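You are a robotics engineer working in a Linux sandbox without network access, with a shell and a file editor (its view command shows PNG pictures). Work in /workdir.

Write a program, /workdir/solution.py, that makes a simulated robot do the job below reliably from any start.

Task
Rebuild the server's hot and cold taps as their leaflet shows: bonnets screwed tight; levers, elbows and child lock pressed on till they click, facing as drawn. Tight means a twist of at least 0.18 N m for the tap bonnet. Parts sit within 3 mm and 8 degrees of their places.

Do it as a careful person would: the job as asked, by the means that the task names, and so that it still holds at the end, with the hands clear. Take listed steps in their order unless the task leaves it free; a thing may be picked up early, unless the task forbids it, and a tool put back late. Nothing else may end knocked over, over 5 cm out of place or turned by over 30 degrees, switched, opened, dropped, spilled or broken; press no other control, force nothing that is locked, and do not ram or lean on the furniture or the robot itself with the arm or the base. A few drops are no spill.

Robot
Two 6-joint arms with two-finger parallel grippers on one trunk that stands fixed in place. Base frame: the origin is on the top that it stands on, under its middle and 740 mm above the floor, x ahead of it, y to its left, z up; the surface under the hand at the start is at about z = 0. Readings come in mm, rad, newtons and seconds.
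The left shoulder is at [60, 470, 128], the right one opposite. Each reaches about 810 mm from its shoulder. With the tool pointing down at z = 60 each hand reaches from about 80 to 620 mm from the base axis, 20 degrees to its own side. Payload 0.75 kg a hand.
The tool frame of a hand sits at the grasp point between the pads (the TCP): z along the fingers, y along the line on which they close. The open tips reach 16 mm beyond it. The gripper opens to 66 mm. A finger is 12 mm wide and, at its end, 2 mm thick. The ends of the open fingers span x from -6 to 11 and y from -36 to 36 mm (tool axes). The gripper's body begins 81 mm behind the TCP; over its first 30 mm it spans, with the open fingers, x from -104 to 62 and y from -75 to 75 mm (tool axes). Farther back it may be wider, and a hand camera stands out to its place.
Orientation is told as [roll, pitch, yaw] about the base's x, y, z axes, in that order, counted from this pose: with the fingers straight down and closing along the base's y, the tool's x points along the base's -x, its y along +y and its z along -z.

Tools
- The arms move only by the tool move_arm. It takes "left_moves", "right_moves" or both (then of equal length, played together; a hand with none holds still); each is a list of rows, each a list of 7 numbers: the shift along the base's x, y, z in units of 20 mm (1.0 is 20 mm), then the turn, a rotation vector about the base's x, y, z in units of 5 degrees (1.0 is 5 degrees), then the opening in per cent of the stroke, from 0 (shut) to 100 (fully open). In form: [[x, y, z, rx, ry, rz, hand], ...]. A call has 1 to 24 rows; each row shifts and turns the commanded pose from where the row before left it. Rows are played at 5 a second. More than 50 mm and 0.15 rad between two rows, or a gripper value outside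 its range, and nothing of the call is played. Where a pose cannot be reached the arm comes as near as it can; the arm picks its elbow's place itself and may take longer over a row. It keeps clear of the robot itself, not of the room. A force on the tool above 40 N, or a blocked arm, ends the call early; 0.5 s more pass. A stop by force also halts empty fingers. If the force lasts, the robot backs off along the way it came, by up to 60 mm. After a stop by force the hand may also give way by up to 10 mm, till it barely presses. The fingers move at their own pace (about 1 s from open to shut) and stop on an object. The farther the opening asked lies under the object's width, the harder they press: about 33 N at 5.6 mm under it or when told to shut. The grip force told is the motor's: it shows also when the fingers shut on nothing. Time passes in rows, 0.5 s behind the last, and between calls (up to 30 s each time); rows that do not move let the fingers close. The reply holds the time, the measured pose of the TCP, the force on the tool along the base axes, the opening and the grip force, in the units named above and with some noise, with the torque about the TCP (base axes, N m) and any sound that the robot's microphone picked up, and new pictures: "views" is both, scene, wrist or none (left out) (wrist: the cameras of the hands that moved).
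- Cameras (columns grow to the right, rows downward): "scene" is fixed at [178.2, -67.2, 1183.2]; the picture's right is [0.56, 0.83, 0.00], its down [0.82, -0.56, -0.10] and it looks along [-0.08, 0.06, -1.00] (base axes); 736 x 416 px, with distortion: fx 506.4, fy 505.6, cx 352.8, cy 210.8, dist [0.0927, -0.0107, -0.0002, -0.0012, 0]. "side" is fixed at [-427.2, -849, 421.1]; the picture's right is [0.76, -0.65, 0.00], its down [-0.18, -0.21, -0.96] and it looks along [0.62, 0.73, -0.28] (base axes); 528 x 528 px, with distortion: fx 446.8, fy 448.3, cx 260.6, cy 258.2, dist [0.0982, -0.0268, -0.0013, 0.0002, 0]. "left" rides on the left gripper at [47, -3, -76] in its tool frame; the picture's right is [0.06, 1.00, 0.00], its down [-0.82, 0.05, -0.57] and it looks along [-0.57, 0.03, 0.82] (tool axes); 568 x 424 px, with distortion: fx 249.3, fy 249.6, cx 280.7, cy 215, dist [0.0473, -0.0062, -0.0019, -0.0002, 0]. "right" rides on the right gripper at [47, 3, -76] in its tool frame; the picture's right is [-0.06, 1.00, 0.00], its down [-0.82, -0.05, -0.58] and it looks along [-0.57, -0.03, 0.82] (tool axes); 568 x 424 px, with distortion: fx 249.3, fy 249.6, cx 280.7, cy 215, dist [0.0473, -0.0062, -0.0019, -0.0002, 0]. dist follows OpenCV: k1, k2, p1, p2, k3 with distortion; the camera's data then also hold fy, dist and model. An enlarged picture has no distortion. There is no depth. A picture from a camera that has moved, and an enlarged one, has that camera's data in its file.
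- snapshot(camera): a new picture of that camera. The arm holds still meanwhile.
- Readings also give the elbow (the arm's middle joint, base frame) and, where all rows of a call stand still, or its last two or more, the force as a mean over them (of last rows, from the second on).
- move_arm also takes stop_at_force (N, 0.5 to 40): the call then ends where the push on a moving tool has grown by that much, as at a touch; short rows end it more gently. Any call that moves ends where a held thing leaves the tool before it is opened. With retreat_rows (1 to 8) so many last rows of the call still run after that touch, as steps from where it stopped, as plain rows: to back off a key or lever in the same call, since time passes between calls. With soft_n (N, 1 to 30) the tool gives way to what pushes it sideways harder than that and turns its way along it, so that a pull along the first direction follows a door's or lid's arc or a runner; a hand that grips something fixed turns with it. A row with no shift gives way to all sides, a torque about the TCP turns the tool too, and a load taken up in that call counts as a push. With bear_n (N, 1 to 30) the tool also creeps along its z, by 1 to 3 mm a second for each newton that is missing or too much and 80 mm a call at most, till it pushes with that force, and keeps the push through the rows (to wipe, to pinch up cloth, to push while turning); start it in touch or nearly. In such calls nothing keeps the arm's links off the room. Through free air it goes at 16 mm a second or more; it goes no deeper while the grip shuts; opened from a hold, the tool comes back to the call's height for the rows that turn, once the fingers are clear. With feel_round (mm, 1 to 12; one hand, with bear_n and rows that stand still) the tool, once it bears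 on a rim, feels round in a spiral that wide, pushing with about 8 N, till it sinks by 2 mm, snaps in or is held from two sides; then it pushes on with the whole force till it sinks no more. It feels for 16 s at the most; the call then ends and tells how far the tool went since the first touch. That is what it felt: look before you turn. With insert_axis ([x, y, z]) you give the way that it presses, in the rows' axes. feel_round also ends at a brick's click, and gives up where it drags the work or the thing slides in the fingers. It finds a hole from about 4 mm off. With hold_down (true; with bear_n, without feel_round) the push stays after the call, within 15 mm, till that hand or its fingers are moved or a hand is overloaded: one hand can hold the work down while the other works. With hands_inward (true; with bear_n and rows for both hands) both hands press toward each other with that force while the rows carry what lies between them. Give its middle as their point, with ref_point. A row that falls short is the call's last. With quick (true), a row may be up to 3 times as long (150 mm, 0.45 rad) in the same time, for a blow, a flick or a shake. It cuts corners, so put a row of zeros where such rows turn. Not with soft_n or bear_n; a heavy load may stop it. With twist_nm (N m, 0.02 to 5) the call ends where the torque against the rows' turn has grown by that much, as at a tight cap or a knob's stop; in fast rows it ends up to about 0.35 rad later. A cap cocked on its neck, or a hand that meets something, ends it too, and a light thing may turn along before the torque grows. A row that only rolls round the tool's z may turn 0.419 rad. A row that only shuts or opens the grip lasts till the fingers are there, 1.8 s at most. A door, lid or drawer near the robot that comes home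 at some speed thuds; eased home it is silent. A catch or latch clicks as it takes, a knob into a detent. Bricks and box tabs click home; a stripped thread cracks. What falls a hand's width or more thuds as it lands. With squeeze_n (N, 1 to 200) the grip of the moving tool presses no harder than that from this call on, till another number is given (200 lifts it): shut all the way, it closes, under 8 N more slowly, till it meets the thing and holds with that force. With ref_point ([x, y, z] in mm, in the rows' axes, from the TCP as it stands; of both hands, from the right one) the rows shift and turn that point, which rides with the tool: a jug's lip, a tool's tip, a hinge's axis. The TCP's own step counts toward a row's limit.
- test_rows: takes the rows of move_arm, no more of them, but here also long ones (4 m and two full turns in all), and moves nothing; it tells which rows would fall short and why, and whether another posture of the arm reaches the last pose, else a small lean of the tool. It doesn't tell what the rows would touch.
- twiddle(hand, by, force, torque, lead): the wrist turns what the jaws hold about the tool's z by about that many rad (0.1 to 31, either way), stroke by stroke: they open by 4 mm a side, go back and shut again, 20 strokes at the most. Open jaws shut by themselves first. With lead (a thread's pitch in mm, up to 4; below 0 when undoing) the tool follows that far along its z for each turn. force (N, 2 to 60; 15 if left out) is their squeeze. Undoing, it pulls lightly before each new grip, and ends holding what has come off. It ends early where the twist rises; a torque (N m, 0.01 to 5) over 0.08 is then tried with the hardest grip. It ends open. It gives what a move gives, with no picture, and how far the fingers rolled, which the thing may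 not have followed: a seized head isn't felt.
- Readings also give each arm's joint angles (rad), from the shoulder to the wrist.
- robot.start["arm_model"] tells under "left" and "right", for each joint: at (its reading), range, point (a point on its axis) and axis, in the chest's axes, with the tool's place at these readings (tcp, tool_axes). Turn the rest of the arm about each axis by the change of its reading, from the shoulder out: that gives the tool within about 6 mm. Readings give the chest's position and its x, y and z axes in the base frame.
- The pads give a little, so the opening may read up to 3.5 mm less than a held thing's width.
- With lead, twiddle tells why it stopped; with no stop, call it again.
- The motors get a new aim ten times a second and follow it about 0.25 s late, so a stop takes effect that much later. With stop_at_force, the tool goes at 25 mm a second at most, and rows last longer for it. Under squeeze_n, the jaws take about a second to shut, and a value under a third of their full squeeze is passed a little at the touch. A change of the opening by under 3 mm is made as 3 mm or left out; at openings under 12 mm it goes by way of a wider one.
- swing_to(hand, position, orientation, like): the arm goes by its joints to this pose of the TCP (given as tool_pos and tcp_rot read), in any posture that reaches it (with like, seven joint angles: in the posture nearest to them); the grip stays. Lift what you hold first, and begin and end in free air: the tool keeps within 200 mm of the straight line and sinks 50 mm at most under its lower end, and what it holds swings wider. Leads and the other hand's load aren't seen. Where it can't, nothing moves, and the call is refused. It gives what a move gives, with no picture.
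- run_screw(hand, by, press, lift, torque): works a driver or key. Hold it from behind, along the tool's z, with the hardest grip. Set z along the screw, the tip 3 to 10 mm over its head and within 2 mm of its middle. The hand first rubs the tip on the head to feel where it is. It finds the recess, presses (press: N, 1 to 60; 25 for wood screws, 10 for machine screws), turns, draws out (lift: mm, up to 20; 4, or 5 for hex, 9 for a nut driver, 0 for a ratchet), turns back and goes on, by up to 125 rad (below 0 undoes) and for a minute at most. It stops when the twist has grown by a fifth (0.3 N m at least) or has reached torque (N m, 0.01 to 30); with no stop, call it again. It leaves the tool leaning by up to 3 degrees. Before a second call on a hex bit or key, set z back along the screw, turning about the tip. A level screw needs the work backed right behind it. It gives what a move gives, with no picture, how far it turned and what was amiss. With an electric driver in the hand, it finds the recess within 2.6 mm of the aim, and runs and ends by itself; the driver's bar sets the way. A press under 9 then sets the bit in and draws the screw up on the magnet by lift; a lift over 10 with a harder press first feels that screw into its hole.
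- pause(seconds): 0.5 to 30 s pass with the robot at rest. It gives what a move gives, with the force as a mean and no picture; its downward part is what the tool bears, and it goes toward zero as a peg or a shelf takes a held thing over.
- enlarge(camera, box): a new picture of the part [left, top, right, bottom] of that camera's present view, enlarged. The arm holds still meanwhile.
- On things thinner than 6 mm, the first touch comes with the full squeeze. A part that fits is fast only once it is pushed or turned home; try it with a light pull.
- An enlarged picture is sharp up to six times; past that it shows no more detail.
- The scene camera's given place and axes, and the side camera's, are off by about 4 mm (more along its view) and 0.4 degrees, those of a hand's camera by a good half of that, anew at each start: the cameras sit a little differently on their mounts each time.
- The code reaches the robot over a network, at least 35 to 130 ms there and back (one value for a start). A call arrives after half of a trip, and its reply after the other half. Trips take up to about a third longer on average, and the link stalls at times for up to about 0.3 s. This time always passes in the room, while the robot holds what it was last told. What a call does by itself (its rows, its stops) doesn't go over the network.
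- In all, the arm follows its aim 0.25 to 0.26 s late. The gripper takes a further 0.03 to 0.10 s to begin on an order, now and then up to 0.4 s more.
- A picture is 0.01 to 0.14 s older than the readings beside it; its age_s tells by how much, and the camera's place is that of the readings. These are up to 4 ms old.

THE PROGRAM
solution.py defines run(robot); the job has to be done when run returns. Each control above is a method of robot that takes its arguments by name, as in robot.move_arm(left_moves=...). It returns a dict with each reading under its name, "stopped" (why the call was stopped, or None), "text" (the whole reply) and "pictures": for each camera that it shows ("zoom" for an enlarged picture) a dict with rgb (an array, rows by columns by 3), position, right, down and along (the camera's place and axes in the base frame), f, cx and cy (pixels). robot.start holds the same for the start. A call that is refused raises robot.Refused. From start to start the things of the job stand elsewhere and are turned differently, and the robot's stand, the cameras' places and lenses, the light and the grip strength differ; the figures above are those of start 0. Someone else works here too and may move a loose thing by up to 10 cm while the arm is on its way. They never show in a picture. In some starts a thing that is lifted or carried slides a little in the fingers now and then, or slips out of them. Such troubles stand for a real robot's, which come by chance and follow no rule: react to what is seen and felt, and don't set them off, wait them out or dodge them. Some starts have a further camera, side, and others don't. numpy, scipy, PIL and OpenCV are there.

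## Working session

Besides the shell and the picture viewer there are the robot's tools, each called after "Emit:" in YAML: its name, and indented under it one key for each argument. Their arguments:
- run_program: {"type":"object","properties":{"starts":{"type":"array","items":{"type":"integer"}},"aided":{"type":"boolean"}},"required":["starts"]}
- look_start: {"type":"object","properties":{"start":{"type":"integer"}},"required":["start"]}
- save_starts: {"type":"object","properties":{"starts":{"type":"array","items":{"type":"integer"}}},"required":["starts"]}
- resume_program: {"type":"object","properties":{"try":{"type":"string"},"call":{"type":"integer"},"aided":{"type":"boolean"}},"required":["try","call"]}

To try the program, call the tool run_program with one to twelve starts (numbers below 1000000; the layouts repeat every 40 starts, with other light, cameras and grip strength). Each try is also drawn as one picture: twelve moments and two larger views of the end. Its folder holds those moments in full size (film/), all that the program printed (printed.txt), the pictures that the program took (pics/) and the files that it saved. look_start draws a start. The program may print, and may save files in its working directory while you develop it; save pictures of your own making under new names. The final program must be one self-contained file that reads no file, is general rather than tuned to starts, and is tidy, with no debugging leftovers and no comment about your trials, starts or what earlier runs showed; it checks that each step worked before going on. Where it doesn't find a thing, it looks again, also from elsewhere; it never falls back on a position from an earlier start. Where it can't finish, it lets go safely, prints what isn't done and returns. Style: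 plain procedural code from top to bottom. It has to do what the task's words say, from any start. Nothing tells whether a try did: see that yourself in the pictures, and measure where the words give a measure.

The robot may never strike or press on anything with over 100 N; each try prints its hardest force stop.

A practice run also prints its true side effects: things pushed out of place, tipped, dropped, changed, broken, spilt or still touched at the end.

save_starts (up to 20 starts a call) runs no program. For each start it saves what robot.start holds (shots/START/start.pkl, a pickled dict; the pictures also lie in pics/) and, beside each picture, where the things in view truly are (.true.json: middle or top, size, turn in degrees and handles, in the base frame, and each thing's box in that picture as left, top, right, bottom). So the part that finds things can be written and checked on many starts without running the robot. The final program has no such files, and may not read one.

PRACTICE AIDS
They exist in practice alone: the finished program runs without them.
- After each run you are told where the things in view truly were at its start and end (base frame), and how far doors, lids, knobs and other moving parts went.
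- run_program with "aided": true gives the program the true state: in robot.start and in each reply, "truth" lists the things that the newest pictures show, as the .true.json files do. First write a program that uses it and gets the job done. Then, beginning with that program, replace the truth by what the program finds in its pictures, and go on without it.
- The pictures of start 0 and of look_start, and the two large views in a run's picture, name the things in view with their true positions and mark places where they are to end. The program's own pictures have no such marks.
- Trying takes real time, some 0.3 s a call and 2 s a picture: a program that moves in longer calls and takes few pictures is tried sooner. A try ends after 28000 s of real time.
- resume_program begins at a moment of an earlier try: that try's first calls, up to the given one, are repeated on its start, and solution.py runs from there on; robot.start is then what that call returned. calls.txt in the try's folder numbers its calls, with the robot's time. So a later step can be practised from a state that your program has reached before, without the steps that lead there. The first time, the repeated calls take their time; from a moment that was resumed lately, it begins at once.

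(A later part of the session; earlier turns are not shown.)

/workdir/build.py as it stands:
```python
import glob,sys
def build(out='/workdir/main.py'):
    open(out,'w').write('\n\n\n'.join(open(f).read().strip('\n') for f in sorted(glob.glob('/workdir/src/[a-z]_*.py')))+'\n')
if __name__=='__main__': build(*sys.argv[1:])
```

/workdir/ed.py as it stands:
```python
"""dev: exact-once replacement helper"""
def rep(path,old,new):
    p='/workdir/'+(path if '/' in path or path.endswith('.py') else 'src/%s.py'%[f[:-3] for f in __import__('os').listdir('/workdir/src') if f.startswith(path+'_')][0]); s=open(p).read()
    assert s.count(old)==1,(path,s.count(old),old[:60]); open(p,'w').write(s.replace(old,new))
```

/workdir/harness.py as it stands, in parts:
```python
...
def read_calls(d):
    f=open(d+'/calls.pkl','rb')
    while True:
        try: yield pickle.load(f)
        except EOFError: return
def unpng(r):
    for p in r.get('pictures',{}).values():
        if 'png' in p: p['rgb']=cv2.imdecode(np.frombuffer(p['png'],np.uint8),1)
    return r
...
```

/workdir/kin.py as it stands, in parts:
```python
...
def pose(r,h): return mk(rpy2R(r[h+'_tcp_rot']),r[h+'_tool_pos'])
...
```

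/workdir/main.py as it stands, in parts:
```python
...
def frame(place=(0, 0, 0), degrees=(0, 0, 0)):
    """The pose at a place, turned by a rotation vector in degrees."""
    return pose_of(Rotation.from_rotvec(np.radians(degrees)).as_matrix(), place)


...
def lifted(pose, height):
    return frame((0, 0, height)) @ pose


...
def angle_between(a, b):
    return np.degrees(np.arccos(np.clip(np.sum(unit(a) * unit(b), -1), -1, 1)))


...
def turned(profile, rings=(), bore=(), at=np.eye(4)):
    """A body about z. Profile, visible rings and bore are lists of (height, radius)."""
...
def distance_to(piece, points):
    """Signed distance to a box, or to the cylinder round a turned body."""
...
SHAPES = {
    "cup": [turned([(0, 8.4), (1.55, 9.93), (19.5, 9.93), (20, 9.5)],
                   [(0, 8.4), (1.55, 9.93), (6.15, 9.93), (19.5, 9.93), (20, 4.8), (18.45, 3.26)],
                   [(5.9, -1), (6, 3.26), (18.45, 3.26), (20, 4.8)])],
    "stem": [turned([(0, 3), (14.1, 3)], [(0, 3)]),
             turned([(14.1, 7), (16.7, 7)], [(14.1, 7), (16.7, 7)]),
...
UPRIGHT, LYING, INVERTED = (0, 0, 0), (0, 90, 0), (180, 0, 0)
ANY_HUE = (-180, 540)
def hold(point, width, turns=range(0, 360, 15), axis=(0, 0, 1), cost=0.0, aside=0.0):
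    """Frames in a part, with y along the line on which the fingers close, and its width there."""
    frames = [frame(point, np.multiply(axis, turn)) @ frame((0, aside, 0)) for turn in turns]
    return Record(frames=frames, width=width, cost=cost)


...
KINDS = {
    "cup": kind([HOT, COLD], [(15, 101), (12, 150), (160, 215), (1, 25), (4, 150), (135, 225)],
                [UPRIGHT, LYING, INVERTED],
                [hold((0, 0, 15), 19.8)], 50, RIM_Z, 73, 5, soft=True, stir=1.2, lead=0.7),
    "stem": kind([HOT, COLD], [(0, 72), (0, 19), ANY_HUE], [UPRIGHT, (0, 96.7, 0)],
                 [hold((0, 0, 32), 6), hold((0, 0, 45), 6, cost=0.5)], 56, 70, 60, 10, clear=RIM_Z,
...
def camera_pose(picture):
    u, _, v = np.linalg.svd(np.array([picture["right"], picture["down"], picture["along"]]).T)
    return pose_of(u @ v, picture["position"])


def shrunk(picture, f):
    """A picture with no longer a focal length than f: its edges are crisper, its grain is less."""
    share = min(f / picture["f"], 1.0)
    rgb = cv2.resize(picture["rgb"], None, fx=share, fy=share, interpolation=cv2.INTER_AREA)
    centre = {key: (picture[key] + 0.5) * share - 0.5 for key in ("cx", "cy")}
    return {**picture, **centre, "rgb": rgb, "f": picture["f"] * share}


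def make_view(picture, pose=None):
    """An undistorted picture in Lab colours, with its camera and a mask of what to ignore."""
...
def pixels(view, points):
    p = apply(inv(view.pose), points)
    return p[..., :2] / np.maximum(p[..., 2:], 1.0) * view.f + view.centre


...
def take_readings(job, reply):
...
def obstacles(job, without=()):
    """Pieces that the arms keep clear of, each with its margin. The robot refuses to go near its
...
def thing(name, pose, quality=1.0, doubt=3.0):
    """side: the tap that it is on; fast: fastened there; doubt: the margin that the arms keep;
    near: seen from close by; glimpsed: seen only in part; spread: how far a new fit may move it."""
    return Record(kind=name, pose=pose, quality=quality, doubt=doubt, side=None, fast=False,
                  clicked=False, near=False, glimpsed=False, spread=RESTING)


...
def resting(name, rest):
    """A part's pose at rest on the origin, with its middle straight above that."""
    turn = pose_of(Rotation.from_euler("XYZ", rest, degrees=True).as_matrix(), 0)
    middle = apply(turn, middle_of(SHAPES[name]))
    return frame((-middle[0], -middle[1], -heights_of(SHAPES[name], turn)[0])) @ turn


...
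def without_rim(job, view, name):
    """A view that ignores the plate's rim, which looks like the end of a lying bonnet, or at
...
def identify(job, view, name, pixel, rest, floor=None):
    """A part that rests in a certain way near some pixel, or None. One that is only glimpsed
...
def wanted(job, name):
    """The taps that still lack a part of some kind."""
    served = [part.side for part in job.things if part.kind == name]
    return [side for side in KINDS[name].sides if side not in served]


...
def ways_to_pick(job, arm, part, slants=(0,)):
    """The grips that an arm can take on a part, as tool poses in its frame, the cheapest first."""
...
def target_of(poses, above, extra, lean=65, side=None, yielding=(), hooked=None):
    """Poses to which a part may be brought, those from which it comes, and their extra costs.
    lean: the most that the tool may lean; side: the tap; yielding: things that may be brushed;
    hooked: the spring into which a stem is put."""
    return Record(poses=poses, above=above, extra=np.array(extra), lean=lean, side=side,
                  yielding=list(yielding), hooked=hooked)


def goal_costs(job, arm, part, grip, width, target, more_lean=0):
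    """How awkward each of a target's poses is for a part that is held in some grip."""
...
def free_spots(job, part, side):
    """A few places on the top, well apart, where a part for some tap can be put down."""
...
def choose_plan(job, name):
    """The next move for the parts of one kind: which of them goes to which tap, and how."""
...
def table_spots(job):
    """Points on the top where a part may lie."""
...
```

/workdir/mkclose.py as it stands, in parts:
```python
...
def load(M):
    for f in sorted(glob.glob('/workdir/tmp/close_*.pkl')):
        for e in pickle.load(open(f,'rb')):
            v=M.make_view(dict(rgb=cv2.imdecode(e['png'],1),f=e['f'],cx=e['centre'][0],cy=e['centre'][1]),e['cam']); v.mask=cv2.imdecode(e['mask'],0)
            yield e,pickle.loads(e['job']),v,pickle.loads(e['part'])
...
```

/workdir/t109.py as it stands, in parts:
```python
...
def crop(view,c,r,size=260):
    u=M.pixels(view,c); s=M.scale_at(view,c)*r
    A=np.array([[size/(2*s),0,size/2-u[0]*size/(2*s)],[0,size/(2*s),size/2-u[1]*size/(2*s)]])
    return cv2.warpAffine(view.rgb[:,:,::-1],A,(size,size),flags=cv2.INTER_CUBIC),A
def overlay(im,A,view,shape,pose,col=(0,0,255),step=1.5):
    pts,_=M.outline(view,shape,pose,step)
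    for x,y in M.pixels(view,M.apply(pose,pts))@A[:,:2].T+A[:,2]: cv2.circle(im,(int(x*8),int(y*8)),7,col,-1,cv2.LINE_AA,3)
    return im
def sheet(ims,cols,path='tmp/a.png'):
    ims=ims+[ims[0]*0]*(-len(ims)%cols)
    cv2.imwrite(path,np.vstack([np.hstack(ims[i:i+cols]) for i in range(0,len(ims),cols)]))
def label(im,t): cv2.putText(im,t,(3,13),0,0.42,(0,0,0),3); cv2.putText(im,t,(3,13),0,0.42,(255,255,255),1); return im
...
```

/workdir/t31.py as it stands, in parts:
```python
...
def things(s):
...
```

View /workdir/tmp/a.png

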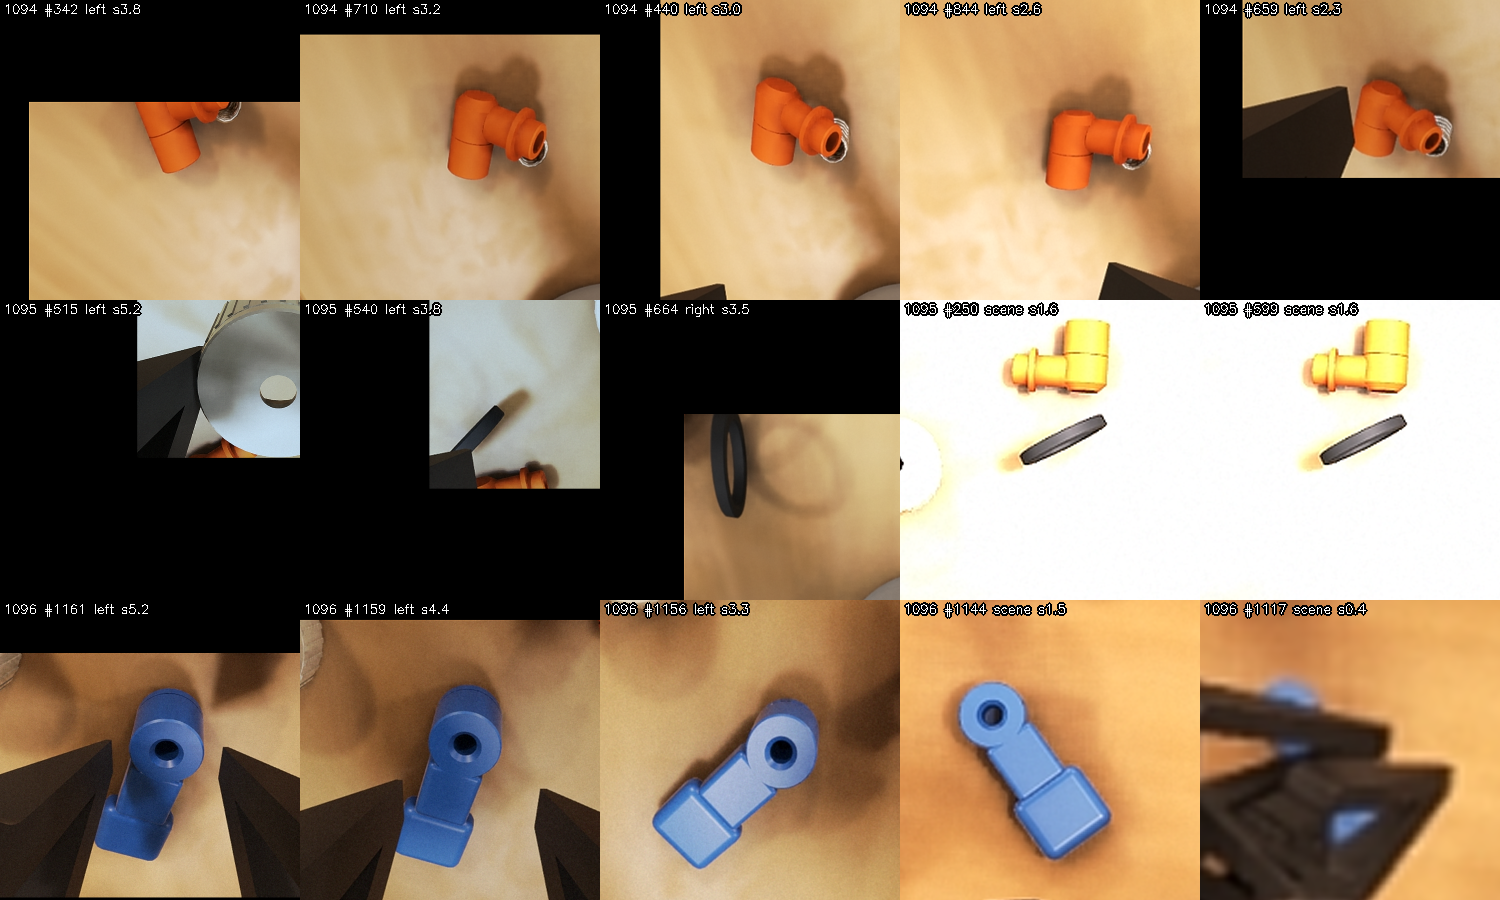

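```bash
cd /workdir && cp main.py tmp/main_old16b.py && cat > tmp/e.py <<'E'
from ed import rep
rep('b',"""    shape = [turned([(0, 11), (18.8, 11)], [(0, 11), (18.8, 11)]),""",
"""    shape = [turned([(0, 11), (18.8, 11)], [(0, 11), (18.8, 11), (0, 4.8), (1.5, 3.3)],
                    [(0, 4.8), (1.5, 3.3), (12, 3.3), (12.1, -1)]),""")
rep('b',"""def hold(point, width, turns=range(0, 360, 15), axis=(0, 0, 1), cost=0.0, aside=0.0):
    \"\"\"Frames in a part, with y along the line on which the fingers close, and its width there.\"\"\"
    frames = [frame(point, np.multiply(axis, turn)) @ frame((0, aside, 0)) for turn in turns]
    return Record(frames=frames, width=width, cost=cost)
""","""def hold(point, width, turns=range(0, 360, 15), axis=(0, 0, 1), cost=0.0, aside=0.0, lean=181):
    \"\"\"Frames in a part, with y along the line on which the fingers close, and its width there.
    lean: how far from the part's top the fingers may come.\"\"\"
    frames = [frame(point, np.multiply(axis, turn)) @ frame((0, aside, 0)) for turn in turns]
    return Record(frames=frames, width=width, cost=cost, lean=lean)
""")
rep('b',"""                 hold((-18, 0, 5.2), 10.5, (90, -90), (1, 0, 0), 0.5)],""",
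"""                 hold((-18, 0, 5.2), 10.5, (90, -90), (1, 0, 0), 0.5),
                 hold((0, 0, 15.5), 22, (90, 270), cost=3, lean=54)],""")
rep('b',"""[(0, 55), (0, 15), ANY_HUE], [UPRIGHT],""","""[(0, 55), (0, 15), ANY_HUE], [UPRIGHT, LYING],""")
rep('h',"""                            for grip, lean in zip(grips, leans) if (part.pose @ grip)[2, 2] < -0.55]""",
"""                            for grip, lean in zip(grips, leans) if (part.pose @ grip)[2, 2] < -0.55
                            and angle_between(grip[:3, 2], [0, 0, -1]) < way.lean]""")
rep('h',"""        choices = [(rest, spots, 30) for rest in KINDS[name].topples + KINDS[name].rests[1:2]]
""","""        choices = [(rest, spots, 30) for rest in KINDS[name].topples]
    choices += [(rest, spots, 30) for rest in KINDS[name].rests if rest[0] == 180]
""")
rep('g',"""    ring = max(filter(None, [ring, identify(job, view, "ring", pixel, UPRIGHT)]),
               key=lambda ring: ring.quality, default=None)
""","""    lower = [identify(job, view, "ring", pixel, rest) for rest in rests_sought(job, "ring")]
    ring = max(filter(None, [ring] + lower), key=lambda ring: ring.quality, default=None)
""")
rep('g',"""def identify_ring(job, view, pixel):""","""def rests_sought(job, name):
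    \"\"\"A kind that was dropped may lie in any way.\"\"\"
    return KINDS[name].rests[:None if name in job.dropped else KINDS[name].usual]


def identify_ring(job, view, pixel):""")
rep('g',"""    \"\"\"Notes the loose parts in a picture, and of the kinds sought even glimpses. A kind that was
    dropped may lie in any way.\"\"\"""","""    \"\"\"Notes the loose parts in a picture, and of the kinds sought even glimpses.\"\"\"""")
rep('g',"""    for name, spec in KINDS.items():
        if name != "ring" and wanted(job, name):
            rests = spec.rests if name in job.dropped else spec.rests[:spec.usual]
            seen = without_rim(job, view, name)
            finds += [identify(job, seen, name, pixel, rest)
                      for pixel in likely_pixels(job, seen, name) for rest in rests]
""","""    for name in KINDS:
        if name != "ring" and wanted(job, name):
            seen = without_rim(job, view, name)
            finds += [identify(job, seen, name, pixel, rest)
                      for pixel in likely_pixels(job, seen, name)
                      for rest in rests_sought(job, name)]
""")
E
./py tmp/e.py && python build.py; cat > t115.py <<'E'
import pickle,main as M,numpy as np,time,sys
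job,n=pickle.load(open('runs/070_start1096/ck_redlever.pkl','rb')); rng=np.random.default_rng(int(sys.argv[1]))
base=[t for t in job.things if t.kind not in M.KINDS or t.kind=='lock']
for name,rest in [('red lever',(90,0,-2.5)),('blue lever',(-90,0,2.5)),('ring',M.LYING),('lock',M.INVERTED)]:
    for k in range(4):
        job.things=[t for t in base if t.kind!=name]; spots=M.table_spots(job); spots=spots[(np.abs(spots[:,1])<350)&(spots[:,0]<450)&(spots[:,0]>-20)]
        spots=[s for s in spots if min(M.distance_to(p,s) for p,_ in M.obstacles(job))>45]
        s=spots[rng.integers(len(spots))]*[1,1,0]
        if name=='lock' and k==0: s=np.array([92,342,0])
        part=M.thing(name,M.frame(s,(0,0,rng.uniform(0,360)))@M.resting(name,rest)); out=[]
        for step in range(4):
            job.things=[t for t in base if t.kind!=name]+[part]; t0=time.time(); plan=M.choose_plan(job,name)
            if not plan: out.append('NONE'); break
            out.append('%s c%.1f %s side %s %ds'%(plan.arm.hand,plan.cost,np.round(plan.way.sort).tolist(),plan.target.side,time.time()-t0))
            if plan.target.side: break
            c=M.goal_costs(job,plan.arm,part,plan.way.grip,plan.way.width,plan.target); part=M.thing(name,plan.target.poses[c.argmin()]); out[-1]+=' ->up%.1f'%part.pose[2,2]
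        print(name,s[:2],out,flush=True)
E
./py t115.py 1 > tmp/p1.txt & cat > t116.py <<'E'
"""dev: qualities of all rests of a kind in one picture of a run"""
import sys,harness as H,main as M,numpy as np,cv2,pickle
from t109 import crop,label,sheet,overlay
def view_at(run,k,job):
    for n,(name,kw,rep) in enumerate(H.read_calls('runs/'+run)):
        if isinstance(rep,str): continue
        if 'left_tool_pos' in rep: M.take_readings(job,rep)
        if n==k:
            p=list(H.unpng(rep)['pictures'].values())[0]; cam=kw['camera']
            if cam=='scene': return M.make_view(p,job.scene_shift@M.camera_pose(p))
            arm=job.arms[cam=='right']; return M.make_view(M.shrunk(p,560),arm.pose@arm.mount)
if __name__=='__main__':
  ims=[]
  for spec in sys.argv[1:]:
    run,ck,name,k,x,y=spec.split(','); job,_=pickle.load(open('runs/%s/ck_%s.pkl'%(run,ck),'rb')); view=view_at(run,int(k),job); c=np.array([float(x),float(y),10])
    R=[M.identify(job,view,name,M.pixels(view,c),rest) for rest in M.KINDS[name].rests]
    print(spec,[r and round(r.quality,2) for r in R])
    b=max(filter(None,R),key=lambda r:r.quality,default=None); im,A=crop(view,c,45,300)
    ims.append(label(overlay(im,A,view,M.SHAPES[name],b.pose) if b else im,spec[9:]))
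  sheet(ims,5)
E
./py t116.py "070_start1096,bluelever,blue lever,"{1144,1156,1159,1161}",56,153" "070_start1096,bluelever,blue lever,1216,160,131" "070_start1096,bluelever,blue lever,1241,455,360" "070_start1094,bluelever,blue lever,1144,125,232" "070_start1094,bluelever,blue lever,1220,149,185" "070_start1095,ring,ring,"{250,664}",93,-100"; wait; cat tmp/p1.txt
```

```text
Traceback (most recent call last):
  File "/workdir/t116.py", line 15, in <module>
    run,ck,name,k,x,y=spec.split(','); job,_=pickle.load(open('runs/%s/ck_%s.pkl'%(run,ck),'rb')); view=view_at(run,int(k),job); c=np.array([float(x),float(y),10])
                                                         ~~~~^^^^^^^^^^^^^^^^^^^^^^^^^^^^^^^^^^^
FileNotFoundError: [Errno 2] No such file or directory: 'runs/070_start1096/ck_bluelever.pkl'
Traceback (most recent call last):
  File "/workdir/t115.py", line 2, in <module>
    job,n=pickle.load(open('runs/070_start1096/ck_redlever.pkl','rb')); rng=np.random.default_rng(int(sys.argv[1]))
                      ~~~~^^^^^^^^^^^^^^^^^^^^^^^^^^^^^^^^^^^^^^^^^^^
FileNotFoundError: [Errno 2] No such file or directory: 'runs/070_start1096/ck_redlever.pkl'
```

View /workdir/tmp/a.png

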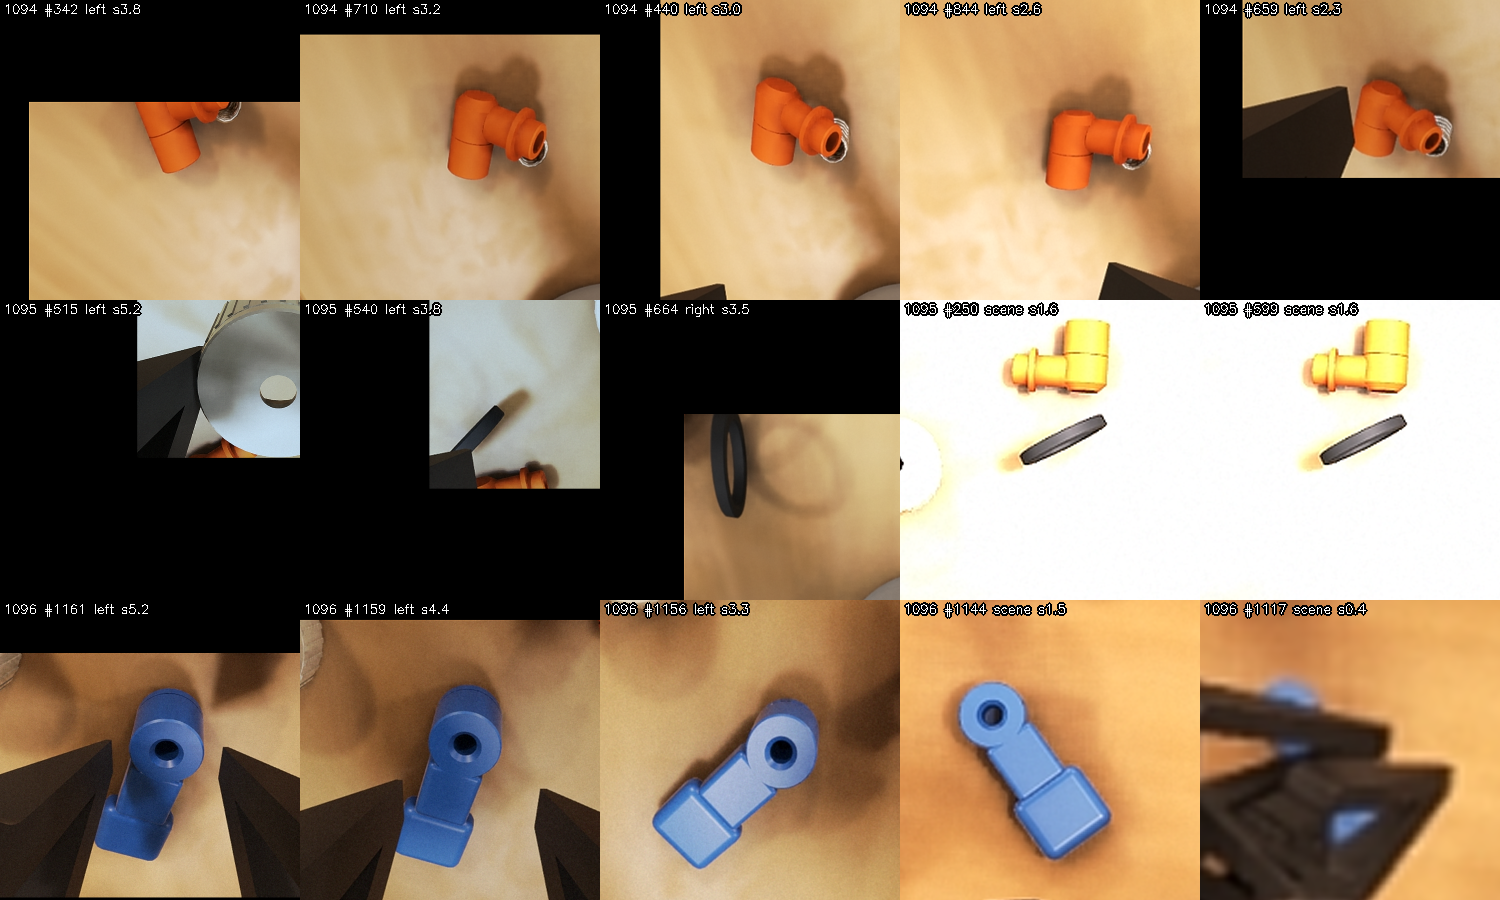

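```bash
cd /workdir && ls runs/070*/ck*; sed -i 's/ck_redlever/ck_cup/' t115.py; ./py t115.py 1 > tmp/p1.txt & cd /workdir; ./py t116.py "070_start1096,cup,blue lever,"{1144,1156,1159,1161}",56,153" "070_start1096,cup,blue lever,1216,160,131" "070_start1096,cup,blue lever,1241,455,360" "070_start1094,cup,blue lever,1144,125,232" "070_start1094,cup,blue lever,1220,149,185" "070_start1095,cup,ring,"{250,664}",93,-100"; wait; cat tmp/p1.txt
```

```text
runs/070_start1093/ck_cup.pkl
runs/070_start1094/ck_cup.pkl
runs/070_start1095/ck_cup.pkl
runs/070_start1096/ck_cup.pkl
070_start1096,cup,blue lever,1144,56,153 [0.76, 0.78, 0.48, 0.49]
070_start1096,cup,blue lever,1156,56,153 [0.71, 0.64, None, None]
070_start1096,cup,blue lever,1159,56,153 [0.51, 0.6, None, None]
070_start1096,cup,blue lever,1161,56,153 [None, 0.59, None, 0.58]
070_start1096,cup,blue lever,1216,160,131 [None, 0.76, None, None]
070_start1096,cup,blue lever,1241,455,360 [0.74, 0.44, None, None]
070_start1094,cup,blue lever,1144,125,232 [0.69, 0.73, None, None]
070_start1094,cup,blue lever,1220,149,185 [0.9, None, None, None]
070_start1095,cup,ring,250,93,-100 [None, None]
070_start1095,cup,ring,664,93,-100 [None, 0.67]
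red lever [120. -30.] ['right c18.1 [1.0, 0.0, 0.0] side None 22s ->up0.0', 'right c13.0 [2.0, -45.0, 0.0] side None 14s ->up1.0', 'left c0.4 [0.0, 0.0, 0.0] side 1 0s']
red lever [120. 150.] ['left c15.9 [1.0, -172.0, 0.0] side None 16s ->up0.0', 'left c11.6 [2.0, -45.0, 0.0] side None 12s ->up1.0', 'left c0.3 [0.0, 0.0, 0.0] side 1 0s']
red lever [210. 330.] ['left c11.8 [2.0, -45.0, 0.0] side None 12s ->up1.0', 'left c0.3 [0.0, 0.0, 0.0] side 1 0s']
red lever [ 390. -240.] ['right c18.3 [1.0, 0.0, 0.0] side None 20s ->up0.0', 'right c13.0 [2.0, -45.0, 0.0] side None 11s ->up1.0', 'left c0.4 [0.0, 0.0, 0.0] side 1 0s']
blue lever [ 60. 240.] ['left c11.9 [2.0, -45.0, 0.0] side None 11s ->up1.0', 'left c0.5 [0.0, 0.0, 0.0] side -1 0s']
blue lever [ 240. -330.] ['right c16.9 [1.0, -172.0, 0.0] side None 17s ->up0.0', 'right c12.5 [2.0, -45.0, 0.0] side None 13s ->up1.0', 'left c0.9 [0.0, 0.0, 0.0] side -1 0s']
blue lever [  0. 300.] ['left c16.0 [1.0, 0.0, 0.0] side None 21s ->up0.0', 'left c12.1 [2.0, 45.0, 0.0] side None 15s ->up1.0', 'right c0.7 [0.0, -8.0, 0.0] side -1 0s']
blue lever [   0. -180.] ['right c17.3 [1.0, -172.0, 0.0] side None 22s ->up0.0', 'right c12.5 [2.0, -45.0, 0.0] side None 13s ->up1.0', 'left c0.9 [0.0, 0.0, 0.0] side -1 0s']
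ring [210. 300.] ['left c11.9 [0.0, -90.0, 0.0] side None 7s ->up0.0', 'left c11.9 [0.0, -90.0, 0.0] side None 8s ->up0.0', 'left c11.9 [0.0, -90.0, 0.0] side None 8s ->up0.0', 'left c11.9 [0.0, -90.0, 0.0] side None 7s ->up0.0']
ring [  90. -120.] ['left c14.2 [0.0, 82.0, 0.0] side None 10s ->up0.0', 'left c13.2 [0.0, -82.0, 0.0] side None 9s ->up0.0', 'left c11.9 [0.0, -90.0, 0.0] side None 8s ->up0.0', 'left c11.9 [0.0, -90.0, 0.0] side None 7s ->up0.0']
ring [  30. -150.] ['right c13.8 [0.0, -90.0, 0.0] side None 10s ->up0.0', 'left c12.3 [0.0, -90.0, 0.0] side None 8s ->up0.0', 'left c11.9 [0.0, -90.0, 0.0] side None 7s ->up0.0', 'left c11.9 [0.0, -90.0, 0.0] side None 7s ->up0.0']
ring [ 120. -120.] ['right c13.9 [0.0, -90.0, 0.0] side None 10s ->up0.0', 'left c12.3 [0.0, -90.0, 0.0] side None 8s ->up0.0', 'left c11.9 [0.0, -90.0, 0.0] side None 7s ->up0.0', 'left c11.9 [0.0, -90.0, 0.0] side None 7s ->up0.0']
lock [ 92 342] ['left c21.9 [0.0, -135.0, 0.0] side None 3s ->up0.0', 'left c9.6 [0.0, 45.0, 0.0] side None 2s ->up1.0', 'left c0.4 [0.0, 0.0, 0.0] side 1 0s']
lock [  60. -180.] ['right c20.4 [0.0, -135.0, 0.0] side None 6s ->up0.0', 'right c10.7 [0.0, 45.0, 0.0] side None 2s ->up1.0', 'left c0.6 [0.0, -8.0, 0.0] side 1 0s']
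lock [  0. 210.] ['left c23.6 [0.0, -180.0, 0.0] side None 29s ->up-1.0', 'left c23.6 [0.0, -180.0, 0.0] side None 26s ->up-1.0', 'left c23.6 [0.0, -180.0, 0.0] side None 30s ->up-1.0', 'left c23.6 [0.0, -180.0, 0.0] side None 28s ->up-1.0']
```

View /workdir/tmp/a.png

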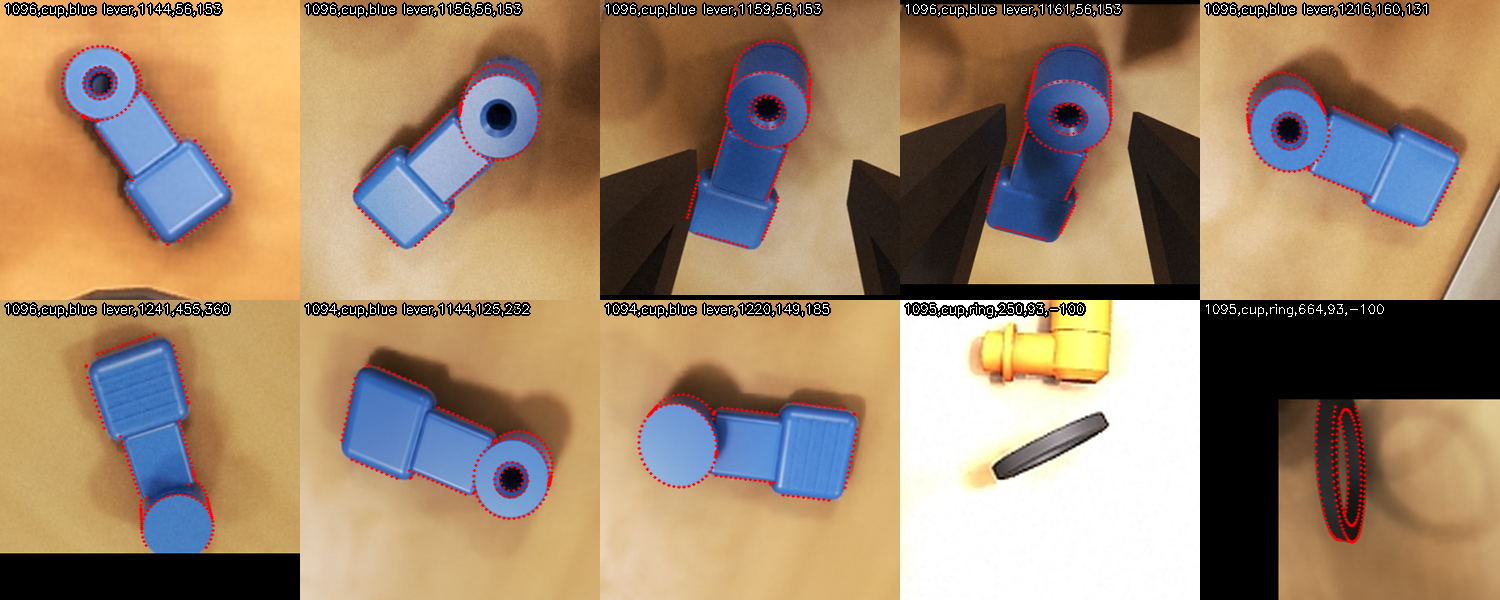

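```bash
cd /workdir && cat > tmp/q.py <<'E'
import pickle,main as M,numpy as np,time,sys
job,n=pickle.load(open('runs/070_start1096/ck_cup.pkl','rb'))
job.things=[t for t in job.things if t.kind not in M.KINDS]
part=M.thing('lock',M.frame((0,210,0))@M.resting('lock',M.INVERTED)); job.things.append(part)
spots=M.free_spots(job,part,1); print(spots)
for s in [np.array([0,210,0])]+spots:
    part.pose=M.frame(s)@M.resting('lock',M.INVERTED)
    for arm in job.arms:
        W=M.ways_to_pick(job,arm,part); d={}
        for w in W: d.setdefault(float(w.sort[1]),round(w.cost,1))
        print(s,arm.hand,d)
part.pose=M.frame(spots[0])@M.resting('lock',M.INVERTED); arm=job.arms[0]; W=M.ways_to_pick(job,arm,part)
for lean in (-127.5,-135,-142.5,127.5,135,142.5):
    w=[w for w in W if w.sort[1]==lean][:1]
    for s in spots if w else ():
        poses=np.array([M.frame(s,(0,0,t))@M.resting('lock',M.LYING) for t in range(0,360,30)])
        print(lean,s,M.goal_costs(job,arm,part,w[0].grip,18,M.target_of(poses,M.lifted(poses,40),[0]*12)).min(),(poses[0]@w[0].grip)[2,1:3].round(2))
E
./py tmp/q.py
```

```text
[array([440., 340.,   0.]), array([  0., 180.,   0.]), array([100., 140.,   0.]), array([120.,  40.,   0.])]
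[  0 210   0] left {-180.0: np.float64(0.3), 172.5: np.float64(0.4), -172.5: np.float64(0.4), -165.0: np.float64(0.6), 165.0: np.float64(0.7), -157.5: np.float64(0.9), -150.0: np.float64(1.3), 157.5: np.float64(1.8), -142.5: np.float64(1.9), -135.0: np.float64(2.5), 150.0: np.float64(2.8), 142.5: np.float64(3.4), 135.0: np.float64(4.1), 127.5: np.float64(4.8)}
[  0 210   0] right {142.5: np.float64(2.1), 135.0: np.float64(3.1), -142.5: np.float64(3.2), -150.0: np.float64(3.5), -135.0: np.float64(3.7), 127.5: np.float64(4.5)}
[440. 340.   0.] left {-180.0: np.float64(0.4), 172.5: np.float64(0.4), -172.5: np.float64(0.5), 165.0: np.float64(0.6), -165.0: np.float64(0.8), 157.5: np.float64(0.9), -157.5: np.float64(1.1), -150.0: np.float64(1.4), -142.5: np.float64(1.9), 150.0: np.float64(2.0), -135.0: np.float64(2.5), 142.5: np.float64(3.3), 135.0: np.float64(3.9), 127.5: np.float64(4.7)}
[440. 340.   0.] right {}
[  0. 180.   0.] left {-180.0: np.float64(0.3), 172.5: np.float64(0.4), -172.5: np.float64(0.5), 165.0: np.float64(0.6), -165.0: np.float64(0.7), -157.5: np.float64(1.0), 157.5: np.float64(1.0), -150.0: np.float64(1.5), -142.5: np.float64(2.0), -135.0: np.float64(2.6), 150.0: np.float64(2.7), 142.5: np.float64(3.4), 135.0: np.float64(4.1), 127.5: np.float64(4.8)}
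[  0. 180.   0.] right {150.0: np.float64(1.5), 142.5: np.float64(2.2), -150.0: np.float64(2.5), -142.5: np.float64(3.0), 135.0: np.float64(3.3), -157.5: np.float64(3.4), -135.0: np.float64(3.7), 127.5: np.float64(4.5)}
[100. 140.   0.] left {-180.0: np.float64(0.3), -172.5: np.float64(0.4), 172.5: np.float64(0.4), -165.0: np.float64(0.6), 165.0: np.float64(0.6), -157.5: np.float64(0.9), 157.5: np.float64(1.0), -150.0: np.float64(1.3), -142.5: np.float64(1.8), -135.0: np.float64(2.4), 150.0: np.float64(2.5), 142.5: np.float64(3.3), 135.0: np.float64(4.0), 127.5: np.float64(4.8)}
[100. 140.   0.] right {165.0: np.float64(0.6), 157.5: np.float64(0.9), 150.0: np.float64(1.3), 142.5: np.float64(1.8), -165.0: np.float64(1.9), -157.5: np.float64(1.9), -150.0: np.float64(2.5), -142.5: np.float64(3.1), -172.5: np.float64(3.1), 135.0: np.float64(3.6), -135.0: np.float64(3.9), 127.5: np.float64(4.7)}
[120.  40.   0.] left {-180.0: np.float64(0.4), 172.5: np.float64(0.4), -172.5: np.float64(0.5), 165.0: np.float64(0.6), -165.0: np.float64(0.6), -157.5: np.float64(0.9), 157.5: np.float64(0.9), -150.0: np.float64(1.3), -142.5: np.float64(1.8), 150.0: np.float64(2.0), 142.5: np.float64(3.2), 135.0: np.float64(4.0), -135.0: np.float64(4.7), 127.5: np.float64(6.8)}
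[120.  40.   0.] right {-180.0: np.float64(0.3), -172.5: np.float64(0.4), 172.5: np.float64(0.5), -165.0: np.float64(0.7), 165.0: np.float64(0.8), 157.5: np.float64(1.3), -157.5: np.float64(1.6), 150.0: np.float64(1.7), -150.0: np.float64(2.1), 142.5: np.float64(2.9), -142.5: np.float64(3.2), 135.0: np.float64(4.0), -135.0: np.float64(4.3), 127.5: np.float64(6.3)}
-135 [440. 340.   0.] inf [0.   0.71]
-135 [  0. 180.   0.] inf [0.   0.71]
-135 [100. 140.   0.] inf [0.   0.71]
-135 [120.  40.   0.] inf [0.   0.71]
-142.5 [440. 340.   0.] inf [0.26 0.59]
-142.5 [  0. 180.   0.] inf [0.26 0.59]
-142.5 [100. 140.   0.] inf [0.26 0.59]
-142.5 [120.  40.   0.] inf [0.26 0.59]
127.5 [440. 340.   0.] inf [-0.5   0.69]
127.5 [  0. 180.   0.] inf [-0.5   0.69]
127.5 [100. 140.   0.] inf [-0.5   0.69]
127.5 [120.  40.   0.] inf [-0.5   0.69]
135 [440. 340.   0.] inf [-0.71  0.5 ]
135 [  0. 180.   0.] inf [-0.71  0.5 ]
135 [100. 140.   0.] inf [-0.71  0.5 ]
135 [120.  40.   0.] inf [-0.71  0.5 ]
142.5 [440. 340.   0.] inf [-0.87  0.3 ]
142.5 [  0. 180.   0.] inf [-0.87  0.3 ]
142.5 [100. 140.   0.] inf [-0.87  0.3 ]
142.5 [120.  40.   0.] inf [-0.87  0.3 ]
```

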